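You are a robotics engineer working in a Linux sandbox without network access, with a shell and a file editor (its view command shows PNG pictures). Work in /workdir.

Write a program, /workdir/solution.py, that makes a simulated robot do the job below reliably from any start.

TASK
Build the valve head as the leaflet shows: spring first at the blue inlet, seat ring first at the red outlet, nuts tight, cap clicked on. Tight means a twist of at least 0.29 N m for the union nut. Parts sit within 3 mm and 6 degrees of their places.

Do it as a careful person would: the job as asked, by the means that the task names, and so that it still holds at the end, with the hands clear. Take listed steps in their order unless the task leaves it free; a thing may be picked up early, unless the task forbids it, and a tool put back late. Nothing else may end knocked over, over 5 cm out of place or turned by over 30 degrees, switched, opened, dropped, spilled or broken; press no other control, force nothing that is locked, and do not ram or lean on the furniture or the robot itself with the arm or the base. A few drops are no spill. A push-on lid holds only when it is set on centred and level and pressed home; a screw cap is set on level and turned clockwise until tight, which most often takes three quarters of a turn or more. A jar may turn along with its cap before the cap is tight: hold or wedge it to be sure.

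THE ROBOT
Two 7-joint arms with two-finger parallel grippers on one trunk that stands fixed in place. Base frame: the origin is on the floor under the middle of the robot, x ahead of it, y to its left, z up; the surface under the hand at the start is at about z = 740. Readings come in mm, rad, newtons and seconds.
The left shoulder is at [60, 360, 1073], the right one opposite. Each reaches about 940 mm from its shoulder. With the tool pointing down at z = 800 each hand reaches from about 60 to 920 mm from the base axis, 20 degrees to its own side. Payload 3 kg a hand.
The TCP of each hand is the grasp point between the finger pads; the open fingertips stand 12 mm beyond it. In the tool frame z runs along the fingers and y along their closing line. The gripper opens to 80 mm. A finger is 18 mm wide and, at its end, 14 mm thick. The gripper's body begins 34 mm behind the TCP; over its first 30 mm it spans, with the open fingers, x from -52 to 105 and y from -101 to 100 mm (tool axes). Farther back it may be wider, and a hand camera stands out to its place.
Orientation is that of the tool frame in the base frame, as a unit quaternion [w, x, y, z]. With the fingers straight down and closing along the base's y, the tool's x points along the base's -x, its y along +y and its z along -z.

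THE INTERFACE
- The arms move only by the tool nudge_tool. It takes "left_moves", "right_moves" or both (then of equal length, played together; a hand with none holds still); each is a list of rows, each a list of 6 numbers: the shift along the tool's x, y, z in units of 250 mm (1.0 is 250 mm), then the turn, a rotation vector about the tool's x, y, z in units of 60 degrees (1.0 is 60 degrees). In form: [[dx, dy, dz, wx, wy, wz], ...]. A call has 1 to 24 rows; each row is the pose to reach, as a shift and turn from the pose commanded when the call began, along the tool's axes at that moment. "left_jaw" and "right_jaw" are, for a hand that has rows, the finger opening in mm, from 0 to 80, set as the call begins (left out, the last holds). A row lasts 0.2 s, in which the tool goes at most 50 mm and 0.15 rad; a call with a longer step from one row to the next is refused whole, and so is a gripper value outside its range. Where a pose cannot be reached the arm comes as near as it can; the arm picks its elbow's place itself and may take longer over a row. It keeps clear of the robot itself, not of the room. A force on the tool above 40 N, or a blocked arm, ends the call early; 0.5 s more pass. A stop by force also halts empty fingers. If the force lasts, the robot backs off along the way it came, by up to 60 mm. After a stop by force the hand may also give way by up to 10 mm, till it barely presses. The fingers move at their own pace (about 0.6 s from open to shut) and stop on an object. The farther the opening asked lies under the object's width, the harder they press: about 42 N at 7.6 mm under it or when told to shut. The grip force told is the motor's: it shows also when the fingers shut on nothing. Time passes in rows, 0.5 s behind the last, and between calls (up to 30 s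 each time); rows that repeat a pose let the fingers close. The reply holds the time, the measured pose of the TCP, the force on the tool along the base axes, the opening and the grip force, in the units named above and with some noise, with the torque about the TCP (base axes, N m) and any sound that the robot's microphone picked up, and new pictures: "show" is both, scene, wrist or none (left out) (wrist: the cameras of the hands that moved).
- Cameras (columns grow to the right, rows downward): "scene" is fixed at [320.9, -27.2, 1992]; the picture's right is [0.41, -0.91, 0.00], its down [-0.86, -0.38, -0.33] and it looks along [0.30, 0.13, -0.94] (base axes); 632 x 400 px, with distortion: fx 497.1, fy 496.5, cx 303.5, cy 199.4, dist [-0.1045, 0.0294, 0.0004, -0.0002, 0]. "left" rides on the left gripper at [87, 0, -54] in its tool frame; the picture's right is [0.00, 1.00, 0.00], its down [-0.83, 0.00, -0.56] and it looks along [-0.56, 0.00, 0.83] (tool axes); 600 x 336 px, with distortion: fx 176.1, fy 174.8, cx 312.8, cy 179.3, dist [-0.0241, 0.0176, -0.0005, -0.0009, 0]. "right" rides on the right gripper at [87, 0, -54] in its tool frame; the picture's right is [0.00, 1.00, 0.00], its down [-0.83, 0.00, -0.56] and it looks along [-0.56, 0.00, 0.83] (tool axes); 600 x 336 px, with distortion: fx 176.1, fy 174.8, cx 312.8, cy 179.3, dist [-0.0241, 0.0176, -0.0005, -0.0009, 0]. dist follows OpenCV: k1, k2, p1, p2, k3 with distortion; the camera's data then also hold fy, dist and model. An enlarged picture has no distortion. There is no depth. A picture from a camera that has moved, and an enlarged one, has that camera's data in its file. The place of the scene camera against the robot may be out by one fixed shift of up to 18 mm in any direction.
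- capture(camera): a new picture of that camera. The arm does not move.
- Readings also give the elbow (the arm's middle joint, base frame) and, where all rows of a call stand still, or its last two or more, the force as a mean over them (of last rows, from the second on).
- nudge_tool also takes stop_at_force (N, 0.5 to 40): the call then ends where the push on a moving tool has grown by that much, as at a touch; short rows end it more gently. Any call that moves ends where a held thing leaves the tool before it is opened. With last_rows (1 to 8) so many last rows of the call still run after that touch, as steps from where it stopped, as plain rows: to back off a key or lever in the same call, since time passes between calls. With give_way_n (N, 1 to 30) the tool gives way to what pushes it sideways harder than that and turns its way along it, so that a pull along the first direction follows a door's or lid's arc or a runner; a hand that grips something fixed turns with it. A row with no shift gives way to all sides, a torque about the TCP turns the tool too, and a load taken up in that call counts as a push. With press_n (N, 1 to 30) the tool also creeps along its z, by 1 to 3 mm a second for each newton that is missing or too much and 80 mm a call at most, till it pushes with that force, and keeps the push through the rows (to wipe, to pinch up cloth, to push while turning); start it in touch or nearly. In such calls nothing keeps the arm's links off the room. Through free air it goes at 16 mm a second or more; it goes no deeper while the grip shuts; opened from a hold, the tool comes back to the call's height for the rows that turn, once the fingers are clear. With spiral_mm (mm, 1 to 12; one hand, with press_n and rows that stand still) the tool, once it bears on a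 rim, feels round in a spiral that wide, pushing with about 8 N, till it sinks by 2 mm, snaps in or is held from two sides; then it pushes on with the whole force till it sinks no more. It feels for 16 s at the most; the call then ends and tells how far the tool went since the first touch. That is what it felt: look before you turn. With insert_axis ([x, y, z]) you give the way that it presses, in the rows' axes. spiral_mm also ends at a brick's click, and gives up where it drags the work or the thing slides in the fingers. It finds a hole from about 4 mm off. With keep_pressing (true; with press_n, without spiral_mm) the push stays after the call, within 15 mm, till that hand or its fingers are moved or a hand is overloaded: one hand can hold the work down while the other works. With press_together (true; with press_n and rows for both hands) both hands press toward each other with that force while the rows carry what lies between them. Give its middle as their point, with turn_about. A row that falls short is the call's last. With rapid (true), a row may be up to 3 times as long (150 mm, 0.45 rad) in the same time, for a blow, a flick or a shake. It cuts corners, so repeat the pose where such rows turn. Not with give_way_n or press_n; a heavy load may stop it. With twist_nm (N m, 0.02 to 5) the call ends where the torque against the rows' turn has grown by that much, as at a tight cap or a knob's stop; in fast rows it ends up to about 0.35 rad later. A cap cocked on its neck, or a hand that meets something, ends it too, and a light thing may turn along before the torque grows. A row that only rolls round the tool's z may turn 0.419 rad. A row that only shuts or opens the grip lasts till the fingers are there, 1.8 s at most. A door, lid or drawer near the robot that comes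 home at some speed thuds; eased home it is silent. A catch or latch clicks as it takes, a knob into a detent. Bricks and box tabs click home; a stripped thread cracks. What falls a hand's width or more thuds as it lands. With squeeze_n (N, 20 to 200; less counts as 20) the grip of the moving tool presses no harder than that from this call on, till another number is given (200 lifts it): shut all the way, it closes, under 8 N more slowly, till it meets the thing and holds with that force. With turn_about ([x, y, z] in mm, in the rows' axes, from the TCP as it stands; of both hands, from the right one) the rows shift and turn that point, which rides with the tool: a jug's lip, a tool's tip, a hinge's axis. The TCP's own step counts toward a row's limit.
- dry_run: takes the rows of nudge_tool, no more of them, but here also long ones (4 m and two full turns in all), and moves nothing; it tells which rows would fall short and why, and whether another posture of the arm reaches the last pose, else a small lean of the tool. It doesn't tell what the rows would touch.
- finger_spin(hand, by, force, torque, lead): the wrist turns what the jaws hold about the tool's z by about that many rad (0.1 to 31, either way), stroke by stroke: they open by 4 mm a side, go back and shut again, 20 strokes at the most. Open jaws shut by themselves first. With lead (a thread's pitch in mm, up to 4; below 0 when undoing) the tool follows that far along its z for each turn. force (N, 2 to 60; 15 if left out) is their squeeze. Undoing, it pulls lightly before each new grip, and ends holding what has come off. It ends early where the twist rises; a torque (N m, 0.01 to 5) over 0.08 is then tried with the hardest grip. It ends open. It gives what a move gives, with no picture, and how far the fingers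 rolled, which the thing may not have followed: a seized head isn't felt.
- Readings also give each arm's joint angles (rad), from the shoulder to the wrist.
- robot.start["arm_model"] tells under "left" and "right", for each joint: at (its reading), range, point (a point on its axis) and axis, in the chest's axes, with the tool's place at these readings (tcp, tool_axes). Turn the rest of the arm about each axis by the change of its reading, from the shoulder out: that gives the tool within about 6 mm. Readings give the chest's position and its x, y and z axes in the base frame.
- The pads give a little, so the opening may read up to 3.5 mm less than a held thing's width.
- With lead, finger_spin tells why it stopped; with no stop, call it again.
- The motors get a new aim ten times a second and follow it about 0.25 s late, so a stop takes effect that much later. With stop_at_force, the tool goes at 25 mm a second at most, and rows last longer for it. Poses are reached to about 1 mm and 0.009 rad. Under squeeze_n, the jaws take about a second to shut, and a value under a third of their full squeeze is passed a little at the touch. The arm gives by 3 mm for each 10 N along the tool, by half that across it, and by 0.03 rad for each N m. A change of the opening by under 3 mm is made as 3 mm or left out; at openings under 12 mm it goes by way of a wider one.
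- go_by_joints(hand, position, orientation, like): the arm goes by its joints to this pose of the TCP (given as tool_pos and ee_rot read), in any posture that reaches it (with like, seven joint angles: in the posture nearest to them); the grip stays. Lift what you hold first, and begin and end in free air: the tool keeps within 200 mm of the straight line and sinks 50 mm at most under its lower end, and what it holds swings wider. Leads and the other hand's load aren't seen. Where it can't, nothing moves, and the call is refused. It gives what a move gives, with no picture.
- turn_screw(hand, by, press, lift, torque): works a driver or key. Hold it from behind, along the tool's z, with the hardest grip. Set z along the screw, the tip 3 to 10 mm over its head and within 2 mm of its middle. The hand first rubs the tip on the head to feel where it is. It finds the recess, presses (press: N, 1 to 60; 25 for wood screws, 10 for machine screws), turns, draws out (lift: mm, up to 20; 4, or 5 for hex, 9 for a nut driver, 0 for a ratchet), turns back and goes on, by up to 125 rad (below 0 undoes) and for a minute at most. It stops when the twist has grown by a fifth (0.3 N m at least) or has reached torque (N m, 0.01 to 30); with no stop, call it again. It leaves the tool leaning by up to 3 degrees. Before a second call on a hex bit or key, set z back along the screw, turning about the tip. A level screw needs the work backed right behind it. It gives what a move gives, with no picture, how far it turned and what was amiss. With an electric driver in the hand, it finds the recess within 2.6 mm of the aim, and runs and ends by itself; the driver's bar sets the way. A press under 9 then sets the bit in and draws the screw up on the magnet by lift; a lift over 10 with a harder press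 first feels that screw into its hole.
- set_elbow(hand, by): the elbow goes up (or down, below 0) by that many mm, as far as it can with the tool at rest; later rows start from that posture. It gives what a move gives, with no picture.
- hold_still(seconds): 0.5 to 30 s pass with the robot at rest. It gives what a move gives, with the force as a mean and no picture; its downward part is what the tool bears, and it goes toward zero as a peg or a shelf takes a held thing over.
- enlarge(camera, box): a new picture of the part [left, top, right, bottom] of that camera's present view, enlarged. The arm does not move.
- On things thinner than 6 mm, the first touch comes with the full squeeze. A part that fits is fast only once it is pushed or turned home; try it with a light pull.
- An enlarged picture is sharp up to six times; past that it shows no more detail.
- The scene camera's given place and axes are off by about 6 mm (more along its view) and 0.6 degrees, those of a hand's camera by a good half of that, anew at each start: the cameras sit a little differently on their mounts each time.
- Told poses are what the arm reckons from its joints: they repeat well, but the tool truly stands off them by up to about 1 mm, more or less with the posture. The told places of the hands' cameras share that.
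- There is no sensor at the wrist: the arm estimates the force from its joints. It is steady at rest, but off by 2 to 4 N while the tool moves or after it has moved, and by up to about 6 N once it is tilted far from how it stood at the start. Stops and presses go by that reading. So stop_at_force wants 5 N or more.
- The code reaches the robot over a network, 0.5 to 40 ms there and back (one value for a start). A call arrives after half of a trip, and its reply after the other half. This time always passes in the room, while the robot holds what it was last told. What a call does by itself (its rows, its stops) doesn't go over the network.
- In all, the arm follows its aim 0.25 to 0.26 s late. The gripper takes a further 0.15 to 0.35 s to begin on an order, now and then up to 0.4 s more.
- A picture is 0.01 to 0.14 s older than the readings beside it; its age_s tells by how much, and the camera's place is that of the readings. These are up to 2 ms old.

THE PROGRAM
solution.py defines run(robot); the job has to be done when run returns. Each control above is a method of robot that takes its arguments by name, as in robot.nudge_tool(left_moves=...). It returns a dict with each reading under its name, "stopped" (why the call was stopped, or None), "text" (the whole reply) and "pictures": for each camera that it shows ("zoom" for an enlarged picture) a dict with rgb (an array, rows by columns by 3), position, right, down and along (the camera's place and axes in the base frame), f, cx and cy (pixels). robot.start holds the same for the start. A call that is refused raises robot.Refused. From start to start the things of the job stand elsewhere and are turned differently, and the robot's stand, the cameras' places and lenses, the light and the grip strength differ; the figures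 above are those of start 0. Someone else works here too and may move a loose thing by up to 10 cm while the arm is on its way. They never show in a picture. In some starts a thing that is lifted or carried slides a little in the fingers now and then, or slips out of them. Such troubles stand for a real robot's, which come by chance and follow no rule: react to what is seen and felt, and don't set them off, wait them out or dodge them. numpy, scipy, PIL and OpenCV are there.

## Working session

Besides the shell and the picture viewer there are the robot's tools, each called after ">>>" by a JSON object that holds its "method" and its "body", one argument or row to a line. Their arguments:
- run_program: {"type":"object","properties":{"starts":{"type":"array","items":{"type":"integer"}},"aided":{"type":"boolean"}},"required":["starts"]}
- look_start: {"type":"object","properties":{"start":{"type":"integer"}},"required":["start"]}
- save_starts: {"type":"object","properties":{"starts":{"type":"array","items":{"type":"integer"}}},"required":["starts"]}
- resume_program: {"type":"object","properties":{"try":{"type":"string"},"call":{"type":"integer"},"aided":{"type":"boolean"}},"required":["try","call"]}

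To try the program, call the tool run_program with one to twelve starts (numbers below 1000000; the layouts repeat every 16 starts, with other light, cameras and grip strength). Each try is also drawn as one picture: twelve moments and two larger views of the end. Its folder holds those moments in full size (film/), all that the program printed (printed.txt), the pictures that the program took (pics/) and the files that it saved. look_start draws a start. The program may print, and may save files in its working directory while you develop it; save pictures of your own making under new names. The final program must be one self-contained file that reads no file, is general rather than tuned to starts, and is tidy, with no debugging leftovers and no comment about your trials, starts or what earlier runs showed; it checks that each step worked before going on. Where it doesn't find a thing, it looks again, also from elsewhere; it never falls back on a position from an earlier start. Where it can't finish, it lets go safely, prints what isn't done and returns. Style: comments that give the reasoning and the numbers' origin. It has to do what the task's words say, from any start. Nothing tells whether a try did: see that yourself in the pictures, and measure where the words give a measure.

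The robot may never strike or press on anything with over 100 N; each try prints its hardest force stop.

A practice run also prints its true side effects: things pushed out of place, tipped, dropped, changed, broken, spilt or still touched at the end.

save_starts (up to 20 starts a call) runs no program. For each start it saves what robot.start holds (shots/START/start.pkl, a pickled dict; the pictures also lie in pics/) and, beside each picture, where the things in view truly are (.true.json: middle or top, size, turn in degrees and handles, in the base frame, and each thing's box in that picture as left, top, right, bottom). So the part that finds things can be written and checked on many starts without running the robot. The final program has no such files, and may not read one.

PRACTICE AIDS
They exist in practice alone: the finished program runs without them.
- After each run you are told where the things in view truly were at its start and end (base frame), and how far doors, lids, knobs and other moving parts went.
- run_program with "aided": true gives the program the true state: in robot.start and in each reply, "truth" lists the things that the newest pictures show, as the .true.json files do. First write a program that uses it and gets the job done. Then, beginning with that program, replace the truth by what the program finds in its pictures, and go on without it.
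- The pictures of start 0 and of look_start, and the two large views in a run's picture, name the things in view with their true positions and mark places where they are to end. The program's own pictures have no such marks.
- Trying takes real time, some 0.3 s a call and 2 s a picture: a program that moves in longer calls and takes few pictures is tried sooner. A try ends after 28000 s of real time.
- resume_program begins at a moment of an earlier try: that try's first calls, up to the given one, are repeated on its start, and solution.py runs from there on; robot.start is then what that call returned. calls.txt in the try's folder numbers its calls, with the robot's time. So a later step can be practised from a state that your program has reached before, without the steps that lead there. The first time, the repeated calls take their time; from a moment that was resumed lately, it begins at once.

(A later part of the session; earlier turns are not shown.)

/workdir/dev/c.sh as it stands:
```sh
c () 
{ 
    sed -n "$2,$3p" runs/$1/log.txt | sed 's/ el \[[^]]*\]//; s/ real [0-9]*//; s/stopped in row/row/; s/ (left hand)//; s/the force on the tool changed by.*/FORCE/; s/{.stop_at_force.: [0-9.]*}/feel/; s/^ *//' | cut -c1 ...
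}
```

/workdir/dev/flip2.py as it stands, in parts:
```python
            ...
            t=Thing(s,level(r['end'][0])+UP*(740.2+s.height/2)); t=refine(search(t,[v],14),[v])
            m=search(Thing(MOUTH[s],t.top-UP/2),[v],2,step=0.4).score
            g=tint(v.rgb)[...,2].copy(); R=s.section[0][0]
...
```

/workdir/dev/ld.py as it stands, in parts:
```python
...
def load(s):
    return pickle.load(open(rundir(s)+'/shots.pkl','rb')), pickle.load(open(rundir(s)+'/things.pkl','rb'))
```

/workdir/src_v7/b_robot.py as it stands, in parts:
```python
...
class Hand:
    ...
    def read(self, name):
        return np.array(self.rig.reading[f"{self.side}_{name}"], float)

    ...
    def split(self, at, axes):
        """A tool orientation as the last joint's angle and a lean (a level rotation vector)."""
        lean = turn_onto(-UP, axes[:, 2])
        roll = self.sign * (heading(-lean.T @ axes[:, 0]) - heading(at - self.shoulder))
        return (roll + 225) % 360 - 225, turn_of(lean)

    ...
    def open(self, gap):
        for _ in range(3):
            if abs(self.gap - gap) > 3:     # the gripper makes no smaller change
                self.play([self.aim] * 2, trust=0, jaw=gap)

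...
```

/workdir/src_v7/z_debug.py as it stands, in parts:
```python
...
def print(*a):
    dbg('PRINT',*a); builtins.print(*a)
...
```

```bash
cd /workdir; sed -i 's/\[v\],2,step=0.4)/[v],1.2,step=0.4)/' dev/flip2.py; python dev/flip2.py | grep circle; cat > dev/insp.py <<'EOF'
import re,glob,numpy as np,collections
R=collections.defaultdict(list)
for f in sorted(glob.glob('/workdir/runs/0[45]*/log.txt')):
    L=open(f).read().split('\n')
    for i,l in enumerate(L):
        m=re.match(r"> inspect \['(seat ring|spring|gasket|ball) (\w+)'\]",l)
        if not m: continue
        port=None; c=[]
        for k in L[i+1:i+40]:
            if k.startswith('> ') or k.startswith('PRINT'): break
            q=re.match(r"\s*fit#(\d+) \[inspect\] ([a-z ]+) at (\[[^]]*\]) tilt \S+ score (\S+) col \S+ *(?:\| err (\[[^]]*\]) tilt (\d+))?",k)
            if q and q[2]=='port': port=np.array(eval(q[3])); ps=float(q[4])
            elif q and q[5]: c.append((float(q[4]),np.array(eval(q[3])),np.array(eval(q[5])),int(q[6]),q[1]))
        if port is None or not c: continue
        b=max(c,key=lambda x:x[0]-0.004*x[1][2])
        R[m[1]+' '+m[2]].append((round(float(np.hypot(*(b[1]-port)[:2])),1),b[0],round(b[2][2]),b[3],ps,f.split('/')[3],b[4]))
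for k,v in R.items():
    print(k,len(v),'off pct',np.percentile([x[0] for x in v],[50,90,97]).round(1),'score pct',np.percentile([x[1] for x in v],[3,10,50]).round(2))
    for x in sorted(v,reverse=True):
        if x[0]>1.3 or abs(x[2])>3 or (x[3]>8 and 'ball' not in k) or x[1]<0.45: print('   ',x)
EOF
python dev/insp.py
```

```text
cap upright 88 circle [0.2  0.2  0.21 0.25 0.3  0.31 0.31]
cap flipped 7 circle [0.35 0.36 0.45 0.47 0.54 0.54 0.79]
union nut upright 150 circle [-0.   -0.    0.    0.    0.06  0.06  0.06]
union nut flipped 25 circle [0.56 0.58 0.62 0.72 0.83 0.85 0.86]
spring blue 43 off pct [0.6 1.  1.2] score pct [0.42 0.43 0.46]
    (1.6, 0.43, 0, 0, 0.73, '056_start1603', '38')
    (1.1, 0.44, 1, 0, 0.73, '056_start1606', '34')
    (1.0, 0.44, 1, 0, 0.76, '051_start36', '34')
    (1.0, 0.44, 1, 0, 0.75, '042_start43', '34')
    (0.9, 0.39, 0, 0, 0.63, '056_start1610', '34')
    (0.8, 0.43, 0, 0, 0.71, '056_start1610', '40')
    (0.7, 0.42, 2, 0, 0.69, '051_start42', '34')
    (0.7, 0.42, 1, 0, 0.76, '041_start43', '34')
    (0.5, 0.44, 2, 0, 0.78, '041_start45', '34')
    (0.4, 0.44, 1, 0, 0.65, '042_start47', '34')
    (0.4, 0.43, 1, 0, 0.78, '040_start30', '43')
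    (0.2, 0.43, 1, 0, 0.77, '054_start59', '34')
seat ring red 51 off pct [0.3 1.4 2.1] score pct [0.6  0.64 0.79]
    (2.3, 0.58, 1, 18, 0.78, '051_start57', '49')
    (2.1, 0.65, 1, 163, 0.62, '042_start45', '53')
    (2.1, 0.64, 1, 18, 0.59, '041_start45', '49')
    (1.9, 0.68, 1, 17, 0.69, '041_start45', '55')
    (1.6, 0.5, -8, 14, 0.67, '040_start26', '48')
    (1.4, 0.63, 2, 17, 0.71, '054_start59', '50')
    (1.3, 0.63, 3, 12, 0.64, '041_start45', '61')
    (1.3, 0.62, 2, 13, 0.83, '051_start57', '55')
    (1.2, 0.74, 1, 14, 0.58, '040_start21', '49')
    (0.6, 0.74, 0, 10, 0.84, '054_start24', '46')
    (0.1, 0.75, 1, 180, 0.77, '042_start45', '55')
ball blue 42 off pct [0.7 1.1 1.4] score pct [0.55 0.61 0.74]
    (1.5, 0.5, 1, 23, 0.74, '041_start19', '56')
    (1.4, 0.73, 1, 13, 0.79, '051_start57', '68')
ball red 42 off pct [0.6 1.  1.2] score pct [0.64 0.69 0.8 ]
    (1.2, 0.53, -9, 46, 0.84, '054_start24', '66')
seat ring blue 42 off pct [0.5 1.1 2.3] score pct [0.55 0.64 0.76]
    (2.5, 0.69, 4, 20, 0.56, '042_start45', '87')
    (2.5, 0.53, -7, 23, 0.64, '056_start1609', '70')
    (1.7, 0.62, -5, 16, 0.59, '051_start42', '91')
    (1.5, 0.66, 10, 1, 0.81, '041_start37', '71')
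    (1.1, 0.62, -5, 13, 0.66, '040_start26', '97')
    (1.1, 0.52, -6, 14, 0.61, '054_start47', '76')
    (1.0, 0.65, 10, 2, 0.77, '040_start21', '78')
    (0.9, 0.66, 11, 2, 0.82, '051_start24', '74')
    (0.6, 0.66, 10, 3, 0.79, '056_start1608', '74')
spring red 52 off pct [0.7 1.9 2.3] score pct [0.48 0.5  0.55]
    (3.0, 0.59, 11, 2, 0.85, '051_start24', '87')
    (2.5, 0.59, 11, 3, 0.82, '051_start57', '92')
    (2.2, 0.52, 11, 1, 0.79, '041_start45', '101')
    (2.0, 0.58, 10, 2, 0.72, '041_start33', '83')
    (1.9, 0.54, 10, 2, 0.78, '056_start1608', '83')
    (1.9, 0.53, 10, 2, 0.69, '056_start1610', '106')
    (1.8, 0.58, 10, 3, 0.78, '041_start37', '82')
    (1.7, 0.58, 11, 2, 0.74, '042_start14', '83')
    (1.7, 0.56, 11, 2, 0.82, '054_start40', '83')
    (1.7, 0.52, 10, 1, 0.71, '051_start36', '80')
    (1.7, 0.5, 10, 0, 0.69, '054_start47', '86')
    (1.6, 0.63, 11, 9, 0.78, '054_start24', '84')
    (1.6, 0.6, 10, 3, 0.73, '040_start31', '88')
    (1.6, 0.58, 10, 1, 0.81, '051_start49', '81')
    (1.6, 0.54, 10, 3, 0.64, '040_start21', '87')
    (1.3, 0.59, 20, 2, 0.8, '040_start30', '93')
    (1.2, 0.59, 21, 2, 0.85, '051_start24', '84')
    (1.1, 0.5, 10, 2, 0.68, '042_start47', '86')
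    (0.9, 0.61, 20, 3, 0.79, '041_start30', '101')
    (0.9, 0.57, 20, 2, 0.83, '040_start30', '97')
    (0.9, 0.55, 21, 3, 0.7, '051_start42', '102')
    (0.7, 0.59, 21, 1, 0.85, '040_start26', '112')
    (0.7, 0.54, 21, 2, 0.7, '042_start42', '102')
    (0.4, 0.59, 20, 3, 0.85, '041_start30', '105')
    (0.1, 0.59, 21, 2, 0.74, '040_start26', '108')
gasket blue 47 off pct [1.5 3.3 3.5] score pct [0.39 0.67 0.85]
    (3.6, 0.88, 0, 0, 0.37, '051_start36', '97')
    (3.5, 0.88, -1, 0, 0.36, '040_start18', '91')
    (3.5, 0.5, -6, 16, 0.33, '042_start45', '113')
    (3.4, 0.91, 1, 0, 0.4, '051_start57', '103')
    (3.3, 0.89, 1, 0, 0.37, '042_start42', '122')
    (3.3, 0.88, 1, 0, 0.34, '042_start14', '100')
    (3.3, 0.88, 0, 0, 0.31, '056_start1610', '123')
    (3.3, 0.87, 0, 0, 0.34, '040_start31', '103')
    (3.1, 0.88, -1, 3, 0.36, '041_start37', '99')
    (3.1, 0.74, 0, 0, 0.38, '041_start30', '124')
    (2.9, 0.88, 1, 0, 0.35, '041_start45', '118')
    (2.9, 0.84, 0, 0, 0.35, '042_start43', '98')
    (2.8, 0.9, 1, 0, 0.35, '056_start1600', '104')
    (2.8, 0.86, 0, 0, 0.35, '040_start21', '104')
    (2.8, 0.75, 1, 0, 0.39, '040_start26', '132')
    (2.8, 0.74, 0, 0, 0.37, '040_start28', '92')
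    (2.8, 0.73, 1, 0, 0.37, '054_start59', '111')
    (2.6, 0.76, 1, 0, 0.36, '041_start19', '91')
    (2.6, 0.71, 1, 1, 0.36, '040_start19', '91')
    (2.6, 0.69, -2, 8, 0.36, '040_start25', '91')
    (2.4, 0.89, 0, 0, 0.31, '042_start47', '108')
    (2.4, 0.86, 0, 0, 0.32, '054_start47', '103')
    (2.3, 0.73, 0, 0, 0.37, '056_start1606', '91')
    (1.5, 0.75, -2, 11, 0.5, '054_start43', '106')
    (1.3, 0.76, -1, 11, 0.48, '051_start42', '122')
    (1.0, 0.65, -2, 10, 0.54, '056_start1607', '94')
    (0.9, 0.38, -7, 18, 0.44, '056_start1609', '97')
    (0.5, 0.4, -7, 18, 0.42, '056_start1609', '99')
    (0.4, 0.38, -7, 18, 0.39, '056_start1609', '95')
gasket red 46 off pct [0.9 3.6 3.8] score pct [0.65 0.66 0.84]
    (4.2, 0.89, 0, 0, 0.32, '040_start21', '114')
    (3.9, 0.87, 0, 0, 0.36, '041_start37', '109')
    (3.7, 0.92, 0, 0, 0.37, '040_start31', '113')
    (3.7, 0.72, 0, 0, 0.36, '040_start28', '102')
    (3.7, 0.68, 0, 4, 0.35, '040_start19', '105')
    (3.4, 0.74, 0, 0, 0.37, '040_start25', '101')
    (3.3, 0.85, 1, 0, 0.32, '042_start14', '116')
    (3.3, 0.65, 0, 0, 0.36, '040_start30', '133')
    (3.0, 0.88, 0, 0, 0.34, '056_start1610', '133')
    (3.0, 0.84, -2, 6, 0.34, '040_start22', '101')
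    (2.9, 0.9, 0, 0, 0.37, '051_start51', '106')
    (2.8, 0.84, 0, 0, 0.33, '041_start33', '110')
    (2.7, 0.84, 0, 0, 0.33, '054_start43', '118')
    (2.5, 0.61, -1, 9, 0.35, '041_start19', '101')
    (1.6, 0.66, -1, 12, 0.43, '040_start19', '101')
    (1.5, 0.66, 0, 6, 0.47, '040_start19', '103')
    (1.5, 0.65, 0, 4, 0.48, '040_start19', '107')
    (1.4, 0.73, -2, 12, 0.5, '056_start1603', '105')
    (1.4, 0.68, -2, 13, 0.43, '051_start42', '134')
    (1.1, 0.74, -1, 11, 0.45, '042_start42', '132')
```

```bash
cd /workdir; python - <<'EOF'
import glob,collections,numpy as np
C=collections.defaultdict(collections.Counter)
for f in sorted(glob.glob('runs/*/printed.txt')):
    for l in open(f):
        if l.startswith('FINAL'):
            try: F=eval(l[6:])
            except Exception: continue
            for n,z,t in F:
                if 'ball' in n: t=0
                C[n][(z,min(t,180-t))]+=1
for n,c in C.items(): print(n,sorted(c.items()))
EOF
. dev/c.sh; grep -n "TILTED" runs/042_start45/log.txt runs/051_start42/log.txt runs/054_start47/log.txt runs/040_start26/log.txt runs/051_start57/log.txt | cut -c1-110
```

```text
d body [((773, 0), 50)]
spring [((764, 0), 50), ((789, 0), 1), ((789, 1), 12), ((789, 2), 17), ((789, 3), 19), ((789, 4), 1)]
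e ball [((773, 0), 50), ((780, 0), 14), ((781, 0), 36)]
t ring [((760, 0), 50), ((793, 1), 3), ((793, 2), 6), ((793, 3), 19), ((793, 4), 11), ((793, 5), 11)]
gasket [((802, 0), 100)]
e tail [((827, 0), 50)]
nozzle [((831, 0), 50)]
on nut [((807, 0), 100)]
le cap [((853, 0), 28), ((854, 0), 22)]
runs/042_start45/log.txt:292:  TILTED ('seat ring', (650.0, -1.0, 800.0)) 163
runs/042_start45/log.txt:450:  TILTED ('seat ring', (776.0, 152.0, 811.0)) 10
runs/042_start45/log.txt:491:  TILTED ('seat ring', (654.0, 91.0, 800.0)) 20
runs/042_start45/log.txt:632:  TILTED ('red gasket', (654.0, 92.0, 809.0)) 16
runs/042_start45/log.txt:750:  TILTED ('red gasket', (654.0, 90.0, 808.0)) 15
runs/051_start42/log.txt:409:  TILTED ('seat ring', (617.0, 68.0, 799.0)) 16
runs/051_start42/log.txt:558:  TILTED ('red gasket', (619.0, 69.0, 804.0)) 11
runs/051_start42/log.txt:617:  TILTED ('red gasket', (543.0, 17.0, 805.0)) 13
runs/051_start42/log.txt:691:  TILTED ('red gasket', (543.0, 17.0, 804.0)) 10
runs/054_start47/log.txt:7:  TILTED ('red gasket', (788.0, 48.0, 752.0)) 12
runs/054_start47/log.txt:365:  TILTED ('seat ring', (600.0, 124.0, 799.0)) 14
runs/054_start47/log.txt:444:  TILTED ('red gasket', (796.0, 38.0, 753.0)) 14
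runs/054_start47/log.txt:450:  TILTED ('red gasket', (795.0, 38.0, 799.0)) 13
runs/040_start26/log.txt:176:  TILTED ('seat ring', (542.0, 17.0, 799.0)) 14
runs/040_start26/log.txt:430:  TILTED ('seat ring', (618.0, 69.0, 799.0)) 13
runs/040_start26/log.txt:542:  TILTED ('red gasket', (675.0, 115.0, 791.0)) 10
runs/051_start57/log.txt:185:  TILTED ('seat ring', (481.0, 161.0, 800.0)) 18
runs/051_start57/log.txt:203:  TILTED ('seat ring', (481.0, 161.0, 799.0)) 13
runs/051_start57/log.txt:576:  TILTED ('filling nozzle', (769.0, 453.0, 801.0)) 10
```

```bash
cd /workdir; . dev/c.sh; for r in 041_start45 051_start57 042_start45; do n=$(grep -n "> prod" runs/$r/log.txt | head -1 | cut -d: -f1); echo == $r; c $r $((n-1)) $((n+60)) | sed '/^> fit/,$d' | grep -v "tuck\|port at" | awk '/^fit/{ if ($0 ~ /score 0.[5-9]/) print; next} {print}' | cut -c1-125; done
```

```text
== 041_start45
fit#49 [inspect] seat ring at [651.5, -3.5, 801.4] tilt 0.0 score 0.64 col 1.00 | err [1.5, -2.5, 1.4] tilt 18
> prod ['seat ring red'] call 122
mv l t=177.8 n=8  p=[670.5, -2.1, 834.3] gap 37.4/0.1 F [2.0, -1.0, 0.1] Tz 0.1 
mv l t=179.2 n=2 {'left_jaw': 22.0} p=[670.3, -2.1, 834.2] gap 22.3/0.1 F [2.0, -1.5, -0.1] Tz 0.13 
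mv l t=180.1 n=2  p=[670.4, -2.4, 824.9] gap 22.3/0.0 F [2.1, 0.4, -0.8] Tz 0.06 
mv l t=181.2 n=11 feel p=[670.0, -2.4, 822.4] gap 22.3/0.0 F [2.4, -0.4, 1.4] Tz 0.01 ["row 3: FORCE
mv l t=182.1 n=2  p=[670.2, -2.4, 824.6] gap 22.3/0.0 F [3.7, -1.2, 0.8] Tz 0.0 
> inspect ['seat ring red'] call 127
mv l t=183.1 n=2  p=[670.0, -2.2, 829.6] gap 22.3/0.2 F [3.1, -1.5, 0.3] Tz -0.07 
mv l t=185.5 n=9  p=[716.8, -43.6, 877.8] gap 22.3/0.0 F [1.6, -1.5, 1.4] Tz 0.0 
mv l t=186.6 n=3  p=[717.0, -43.7, 878.1] gap 22.3/0.0 F [1.6, -1.7, 2.2] Tz -0.02 
fit#55 [inspect] seat ring at [651.4, -3.0, 801.4] tilt 0.0 score 0.68 col 1.00 | err [1.4, -2.0, 1.4] tilt 17
> prod ['seat ring red'] call 131
mv l t=189.3 n=9  p=[670.0, -1.5, 834.4] gap 22.3/0.0 F [3.8, 2.3, 1.4] Tz 0.03 
mv l t=190.4 n=3  p=[670.0, -2.1, 834.6] gap 22.3/0.0 F [3.5, 1.9, 1.6] Tz 0.04 
mv l t=191.4 n=2  p=[670.7, -2.3, 824.8] gap 22.3/0.1 F [2.0, 0.1, 3.4] Tz 0.05 
mv l t=192.7 n=11 feel p=[670.9, -2.0, 822.0] gap 22.3/0.1 F [2.2, 0.2, 2.6] Tz 0.0 ["row 4: FORCE
mv l t=193.6 n=2  p=[670.1, -2.8, 824.2] gap 22.3/0.0 F [2.1, 0.3, 0.2] Tz -0.01 
> inspect ['seat ring red'] call 136
mv l t=194.7 n=2  p=[669.7, -2.5, 829.4] gap 22.3/0.2 F [2.3, 0.1, 0.9] Tz -0.04 
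mv l t=197.0 n=9  p=[581.4, -36.7, 878.1] gap 22.3/0.0 F [3.3, -0.2, 0.7] Tz 0.01 
mv l t=199.5 n=3  p=[581.3, -36.9, 878.0] gap 22.3/0.0 F [3.4, 1.0, 0.0] Tz -0.01 
TILTED ('seat ring', (650.0, -1.0, 798.0)) 12
fit#60 [inspect] seat ring at [650.5, -3.4, 791.4] tilt 0.0 score 0.52 col 1.00 | err [0.5, -2.4, -6.6] tilt 12
fit#61 [inspect] seat ring at [651.0, -2.9, 801.4] tilt 0.0 score 0.63 col 1.00 | err [1.0, -1.9, 3.4] tilt 12
> prod ['seat ring red'] call 141
mv l t=202.2 n=9  p=[670.0, -2.3, 834.6] gap 22.3/0.0 F [1.5, -0.4, 2.0] Tz 0.09 
mv l t=203.4 n=3  p=[669.9, -2.5, 834.8] gap 22.3/0.0 F [1.9, 0.2, 1.3] Tz 0.12 
mv l t=204.3 n=2  p=[670.3, -2.9, 824.3] gap 22.3/0.1 F [2.6, 0.7, 1.4] Tz 0.03 
mv l t=206.8 n=10 feel p=[670.1, -2.5, 797.2] gap 22.3/0.1 F [1.2, 0.3, 1.0] Tz 0.16 
mv l t=208.8 n=7  p=[670.1, -2.7, 824.3] gap 22.3/0.0 F [3.4, -0.3, 0.5] Tz -0.08 
> inspect ['seat ring red'] call 146
mv l t=209.8 n=2  p=[670.0, -2.7, 829.5] gap 22.3/0.0 F [1.7, -1.9, 1.7] Tz 0.03 
mv l t=212.0 n=8  p=[646.4, -79.8, 878.4] gap 22.3/0.1 F [2.1, -0.2, 0.6] Tz 0.01 
fit#63 [inspect] seat ring at [650.8, -1.0, 761.4] tilt 0.0 score 0.77 col 0.00 | err [0.8, -0.0, 1.4] tilt 0
fit#64 [inspect] seat ring at [651.2, 0.6, 771.4] tilt 0.0 score 0.50 col 0.00 | err [1.2, 1.6, 11.4] tilt 0
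== 051_start57
fit#49 [inspect] seat ring at [483.6, 160.2, 800.6] tilt 0.0 score 0.58 col 1.00 | err [2.6, -0.8, 0.6] tilt 18
> prod ['seat ring red'] call 132
mv l t=175.3 n=8  p=[479.1, 179.4, 833.4] gap 37.7/0.0 F [2.1, -1.0, -0.1] Tz -0.15 
mv l t=176.6 n=2 {'left_jaw': 22.0} p=[479.0, 179.2, 833.5] gap 21.6/0.0 F [2.2, -0.2, -0.3] Tz -0.1 
mv l t=177.5 n=2  p=[478.7, 179.3, 824.1] gap 21.6/0.2 F [1.6, -0.1, 0.0] Tz 0.03 
mv l t=178.5 n=11 feel p=[478.7, 179.0, 821.0] gap 21.6/0.0 F [1.7, -0.6, -1.5] Tz 0.12 ["row 3: FORCE
mv l t=179.4 n=2  p=[478.5, 179.1, 823.5] gap 21.6/0.1 F [1.8, -0.2, -1.5] Tz -0.09 
> inspect ['seat ring red'] call 137
mv l t=180.4 n=2  p=[478.6, 179.1, 828.8] gap 21.6/0.1 F [1.5, -0.6, -0.5] Tz -0.21 
mv l t=182.7 n=9  p=[511.6, 231.9, 877.9] gap 21.6/0.2 F [1.2, -1.3, -1.8] Tz -0.17 
mv l t=184.9 n=3  p=[510.7, 232.1, 877.3] gap 21.6/0.0 F [1.0, -0.8, -0.4] Tz -0.06 
TILTED ('seat ring', (481.0, 161.0, 799.0)) 13
fit#55 [inspect] seat ring at [482.5, 160.1, 800.6] tilt 0.0 score 0.62 col 1.00 | err [1.5, -0.9, 1.6] tilt 13
> prod ['seat ring red'] call 142
mv l t=187.5 n=9  p=[478.6, 179.3, 833.8] gap 21.6/0.0 F [2.0, -0.5, -1.3] Tz 0.04 
mv l t=189.6 n=3  p=[478.6, 179.3, 833.8] gap 21.6/0.0 F [1.3, 0.8, -1.2] Tz 0.02 
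mv l t=190.5 n=2  p=[478.5, 179.3, 823.2] gap 21.6/0.1 F [1.9, -1.4, 0.3] Tz 0.06 
mv l t=193.0 n=10 feel p=[478.6, 178.7, 796.7] gap 21.6/0.0 F [1.4, -0.3, -1.1] Tz 0.24 
mv l t=194.9 n=7  p=[477.9, 179.0, 823.3] gap 21.6/0.0 F [1.3, 0.2, -1.1] Tz -0.08 
> inspect ['seat ring red'] call 148
mv l t=195.9 n=2  p=[477.9, 178.9, 828.6] gap 21.6/0.1 F [2.2, -0.5, -0.4] Tz -0.08 
mv l t=198.2 n=9  p=[529.4, 98.6, 877.7] gap 21.6/0.0 F [1.7, 0.2, -1.5] Tz -0.1 
mv l t=199.3 n=3  p=[529.4, 98.6, 877.8] gap 21.6/0.0 F [2.2, -1.2, -1.7] Tz -0.08 
fit#57 [inspect] seat ring at [481.1, 159.9, 760.6] tilt 0.0 score 0.82 col 0.00 | err [0.1, -1.1, 0.6] tilt 0
== 042_start45
fit#53 [inspect] seat ring at [651.8, -3.2, 801.4] tilt 0.0 score 0.65 col 1.00 | err [1.8, -2.2, 1.4] tilt 163
> prod ['seat ring red'] call 237
mv l t=346.4 n=8  p=[670.3, -2.4, 835.1] gap 37.3/0.0 F [1.9, 1.3, 0.7] Tz 0.14 
mv l t=347.9 n=2 {'left_jaw': 22.0} p=[670.4, -2.0, 834.3] gap 22.3/0.0 F [2.7, 0.9, 1.2] Tz 0.08 
mv l t=348.9 n=2  p=[670.5, -1.9, 824.6] gap 22.3/0.0 F [2.9, 0.5, 1.2] Tz 0.08 
mv l t=351.6 n=11 feel p=[670.6, -2.6, 797.4] gap 22.3/0.1 F [2.6, 1.2, 4.4] Tz 0.22 
mv l t=353.5 n=7  p=[670.3, -2.3, 824.7] gap 22.3/0.0 F [0.5, 0.7, -0.2] Tz -0.03 
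> inspect ['seat ring red'] call 242
mv l t=354.6 n=2  p=[670.1, -2.4, 829.0] gap 22.3/0.0 F [2.4, 1.3, -0.4] Tz 0.03 
mv l t=356.9 n=9  p=[716.6, -43.0, 877.8] gap 22.3/0.0 F [0.5, 0.1, 1.7] Tz 0.01 
mv l t=358.0 n=3  p=[716.6, -43.0, 877.9] gap 22.3/0.0 F [0.6, -0.4, 2.4] Tz 0.05 
fit#55 [inspect] seat ring at [650.7, -1.2, 761.4] tilt 0.0 score 0.75 col 0.00 | err [0.7, -0.2, 1.4] tilt 180
```

```bash
cd /workdir; cat > dev/capb.py <<'EOF'
import pickle,glob,numpy as np
np.set_printoptions(precision=2,suppress=True)
E=[];N=[];T=[]
for f in sorted(glob.glob('/workdir/runs/0[45]*/rec.pkl')):
    try: rec=pickle.load(open(f,'rb'))
    except Exception: continue
    for i,r in enumerate(rec[:-1]):
        if r['shape']=='nozzle' and r['ctx']=='align' and r['truth'] and rec[i+1]['shape']=='cap' and rec[i+1]['truth'] and rec[i+1]['truth']['tilt']<5:
            c=rec[i+1]; ax=c['view']['fingers'][2]
            n=(r['end'][0]+27*r['end'][1][:,2]-r['truth']['centre']); e=c['start'][0]-c['truth']['centre']
            N.append(n@ax); E.append(e@ax); T.append((c['end'][0]-c['truth']['centre'])@ax)
E,N,T=map(np.array,(E,N,T))
for n,a in (('cap belief',E),('cap fit',T),('nozzle top',N),('belief-nozzle',E-N),('fit-nozzle',T-N)): print(n,len(a),a[:,:2].mean(0),a[:,:2].std(0))
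EOF
python dev/capb.py; grep -c "cap did not go" runs/0[45]*/printed.txt | grep -v ":0"
```

```text
cap belief 40 [-0.35  0.04] [0.69 0.65]
cap fit 40 [-0.38  0.04] [0.65 0.64]
nozzle top 40 [-0.53 -0.02] [0.73 0.64]
belief-nozzle 40 [0.18 0.07] [0.67 0.45]
fit-nozzle 40 [0.14 0.06] [0.63 0.46]
runs/041_start30/printed.txt:1
runs/055_start1606/printed.txt:4
runs/056_start1608/printed.txt:22
runs/056_start1609/printed.txt:1
```

```bash
cd /workdir; wc -l src/*.py; cat dev/e.py; cat mk.sh; grep -n "^def \|^class \|    def " src/[a-d]*.py
```

```text
   464 src/a_vision.py
   277 src/b_robot.py
   244 src/c_bench.py
   866 src/d_job.py
   128 src/z_debug.py
  1979 total
def edit(path):
    global S, P
    P=path; S=open(path).read()
def sub(a,b):
    global S
    assert S.count(a)==1,(S.count(a),a)
    S=S.replace(a,b); open(P,'w').write(S)
def cut(a,b,new):
    global S
    assert S.count(a)==1,(S.count(a),a)
    i=S.index(a); j=S.index(b,i); S=S[:i]+new+S[j:]; open(P,'w').write(S)
#!/bin/bash
# dev build: with the debug wrapper (and an experiment file, if given); "final": without
cd /workdir; if [ "$1" = final ]; then cat src/[a-y]_*.py > solution.py; else cat src/[a-z]_*.py $1 > solution.py; fi; python -m py_compile solution.py && wc -l solution.py
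src/a_vision.py:25:def turn(degrees):
src/a_vision.py:30:def turn_of(matrix):
src/a_vision.py:35:def turn_onto(a, b):
src/a_vision.py:41:def norm(v):
src/a_vision.py:45:def unit(v):
src/a_vision.py:49:def angle(a, b):
src/a_vision.py:53:def level(v):
src/a_vision.py:58:def heading(v):
src/a_vision.py:62:def toward(degrees):
src/a_vision.py:66:def circle(radius, height, count):
src/a_vision.py:75:class Turned:
src/a_vision.py:85:    def __init__(self, name, colour, face, section, narrowed=1.0):
src/a_vision.py:106:    def outline(self, eye):
src/a_vision.py:116:    def surface(self, eye):
src/a_vision.py:120:    def contains(self, points):
src/a_vision.py:126:class Ball:
src/a_vision.py:129:    def outline(self, eye):
src/a_vision.py:134:    def surface(self, eye):
src/a_vision.py:138:    def contains(self, points):
src/a_vision.py:142:class Spring:
src/a_vision.py:146:    def __init__(self):
src/a_vision.py:153:    def outline(self, eye):
src/a_vision.py:156:    def surface(self, eye):
src/a_vision.py:159:    def contains(self, points):
src/a_vision.py:163:class Rack:
src/a_vision.py:170:    def __init__(self):
src/a_vision.py:183:    def outline(self, eye):
src/a_vision.py:186:    def contains(self, points):
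src/a_vision.py:189:    def relief(self, points, margin):
src/a_vision.py:196:class Fingers:
src/a_vision.py:199:    def __init__(self, gap):
src/a_vision.py:202:    def contains(self, points):
src/a_vision.py:229:class Thing:
src/a_vision.py:233:    def __init__(self, shape, at, axes=np.eye(3), score=0.0):
src/a_vision.py:237:    def axis(self):
src/a_vision.py:241:    def tilt(self):
src/a_vision.py:245:    def top(self):
src/a_vision.py:249:    def foot(self):
src/a_vision.py:253:    def extent(self):
src/a_vision.py:258:    def own(self, points):
src/a_vision.py:261:    def placed(self, points):
src/a_vision.py:270:def tint(rgb):
src/a_vision.py:276:class View:
src/a_vision.py:279:    def __init__(self, picture, mount, mat, fingers):
src/a_vision.py:287:    def correct(self, mount):
src/a_vision.py:292:    def pixel(self, points):
src/a_vision.py:296:    def shows(self, points, margin=2):
src/a_vision.py:300:    def scale(self, point):
src/a_vision.py:304:    def sample(self, image, points):
src/a_vision.py:308:    def unhidden(self, points, things):
src/a_vision.py:316:    def paint(self, colour):
src/a_vision.py:330:    def lines(self, feature):
src/a_vision.py:354:    def field(self, shape, blur):
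src/a_vision.py:372:class Matcher:
src/a_vision.py:375:    def __init__(self, thing, views, others=()):
src/a_vision.py:386:    def scores(self, moves, blur):
src/a_vision.py:397:    def moved(self, move, score):
src/a_vision.py:401:def colour_share(thing, view, others=()):
src/a_vision.py:412:def shifts(*vectors):
src/a_vision.py:416:def turns(*vectors):
src/a_vision.py:420:def search(thing, views, reach, others=(), plane=(EX, EY), step=0.8, spun=True):
src/a_vision.py:433:def refine(thing, views, freedoms=(), others=(), plane=(EX, EY)):
src/a_vision.py:456:def lies(shape):
src/b_robot.py:10:def posture(yaw, pitch=0.0):
src/b_robot.py:15:def slab(xs, ys, zs):
src/b_robot.py:29:def fingers(gap):
src/b_robot.py:35:class Mishap(Exception):
src/b_robot.py:39:class Failure(Exception):
src/b_robot.py:43:class Rig:
src/b_robot.py:46:    def __init__(self, robot):
src/b_robot.py:49:    def call(self, name, **arguments):
src/b_robot.py:60:class Hand:
src/b_robot.py:63:    def __init__(self, rig, side):
src/b_robot.py:75:    def read(self, name):
src/b_robot.py:79:    def at(self):
src/b_robot.py:83:    def axes(self):
src/b_robot.py:87:    def gap(self):
src/b_robot.py:91:    def held(self):
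src/b_robot.py:96:    def held(self, thing):
src/b_robot.py:99:    def outline(self, jaw=None):
src/b_robot.py:109:    def split(self, at, axes):
src/b_robot.py:115:    def join(self, at, roll, lean):
src/b_robot.py:118:    def wrist(self, at, axes):
src/b_robot.py:124:    def placed(self, at, axes, outline=HULL):
src/b_robot.py:131:    def reaches(self, at, axes):
src/b_robot.py:152:    def near(self, at, axes):
src/b_robot.py:156:    def line(self, start, end, step=45.0, turn_step=8.0):
src/b_robot.py:168:    def play(self, poses, trust=0.3, jaw=None, **options):
src/b_robot.py:189:    def go_by_joints(self, at, axes, like):
src/b_robot.py:195:    def tuck(self, slack):
src/b_robot.py:217:    def unwind(self, at):
src/b_robot.py:224:    def sweep(self, way):
src/b_robot.py:236:    def move(self, at, axes=None, step=45.0, turn_step=8.0, **options):
src/b_robot.py:241:    def feel(self, at, axes=None, step=4.0, force=7.0, trust=0.3):
src/b_robot.py:245:    def settle(self, at, axes, within=0.6):
src/b_robot.py:252:    def open(self, gap):
src/b_robot.py:257:    def shut(self, force):
src/b_robot.py:264:    def look(self, point, radius):
src/b_robot.py:274:def viewpoint(target, axes, distance, slant):
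src/c_bench.py:5:def morph(mask, operation, size):
src/c_bench.py:9:class Bench:
src/c_bench.py:13:    def __init__(self):
src/c_bench.py:26:    def fitted(self):
src/c_bench.py:29:    def listed(self, shape):
src/c_bench.py:32:    def note(self, thing):
src/c_bench.py:39:    def neighbours(self, thing):
src/c_bench.py:43:    def cell(self, points):
src/c_bench.py:47:    def distance(self, point):
src/c_bench.py:50:    def cells(self, height):
src/c_bench.py:53:    def from_above(self, view, colour, height):
src/c_bench.py:57:    def cover(self, views):
src/c_bench.py:62:    def chart(self):
src/c_bench.py:81:    def find(self, shape, views, lift=0.0, colour=None):
src/c_bench.py:109:    def find_body(self, views):
src/c_bench.py:121:    def find_rack(self, views):
src/c_bench.py:132:    def body(self, points, margin):
src/c_bench.py:143:    def ground(self, points, margin):
src/c_bench.py:148:    def standing(self, shape, at):
src/c_bench.py:152:    def stands(self, thing):
src/c_bench.py:156:    def fits_in(self, thing):
src/c_bench.py:165:    def identify(self, shape, near, reach, views):
src/c_bench.py:190:    def strays(self, views):
src/c_bench.py:197:    def room(self, without=None):
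src/c_bench.py:203:    def shift(stack, by):
src/c_bench.py:207:    def take_stock(self, views, wanted, mistaken):
src/c_bench.py:226:    def heights(self, margin, clutter=70, without=None, astray=0):
src/c_bench.py:238:    def widen(self, heights, margin):
src/c_bench.py:242:    def overlap(self, heights, points):
src/d_job.py:30:class Job:
src/d_job.py:31:    def __init__(self, robot):
src/d_job.py:47:    def use(self, hand):
src/d_job.py:57:    def lookout(self, hand):
src/d_job.py:61:    def park(self, hand):
src/d_job.py:66:    def route(self, at, axes, outline):
src/d_job.py:88:    def travel(self, at, axes, jaw=None):
src/d_job.py:113:    def attains(self, at, axes):
src/d_job.py:117:    def view(self, target, axes, distance, slant, radius):
src/d_job.py:123:    def survey(self):
src/d_job.py:138:    def take_stock(self, views):
src/d_job.py:141:    def begin(self):
src/d_job.py:163:    def landmark(self, stack):
src/d_job.py:167:    def sight_port(self):
src/d_job.py:179:    def calibrate(self, mark, sights, height_doubt):
src/d_job.py:193:            def errors(x):
src/d_job.py:207:    def touch(self, port):
src/d_job.py:217:    def employ(self, hand):
src/d_job.py:223:    def hunt(self, shape, near, reach):
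src/d_job.py:241:    def doubt(self, thing):
src/d_job.py:248:    def locate(self, shape):
src/d_job.py:269:    def forget(self, shape, at):
src/d_job.py:276:    def grip_at(self, hand, thing, axes):
src/d_job.py:304:    def postures(thing):
src/d_job.py:318:    def plan(self, thing):
src/d_job.py:352:    def shove(self, thing):
src/d_job.py:387:    def examine(self, thing):
src/d_job.py:424:    def pick(self, shape):
src/d_job.py:456:    def unhook(self, gasket):
src/d_job.py:471:    def squash(self, gasket, grip):
src/d_job.py:487:    def close_on(self, thing, grip):
src/d_job.py:508:    def check_grip(self):
src/d_job.py:518:    def check_load(self):
src/d_job.py:533:    def rise(self, axes):
src/d_job.py:539:    def free_places(self, pitch, leans):
src/d_job.py:566:    def vacant(self, spot, axes):
src/d_job.py:574:    def set_down(self):
src/d_job.py:603:    def release(self):
src/d_job.py:612:    def window(self, colour):
src/d_job.py:620:    def align(self, colour):
src/d_job.py:636:    def insert(self, shape, colour):
src/d_job.py:642:        def tcp(foot):
src/d_job.py:645:        def check():
src/d_job.py:675:    def screw(self, colour):
src/d_job.py:719:    def click(self, cap):
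src/d_job.py:734:    def due(self, step):
src/d_job.py:738:    def inspect(self, step, raised=(0,), turned=0):
src/d_job.py:756:    def prod(self, step):
src/d_job.py:767:    def centre(self, gasket, colour):
src/d_job.py:780:    def confirm(self, step):
src/d_job.py:807:    def fit(self, step):
src/d_job.py:835:    def attempt(self, action, times):
src/d_job.py:845:    def withdraw(self):
src/d_job.py:851:    def run(self):
src/d_job.py:865:def run(robot):
```

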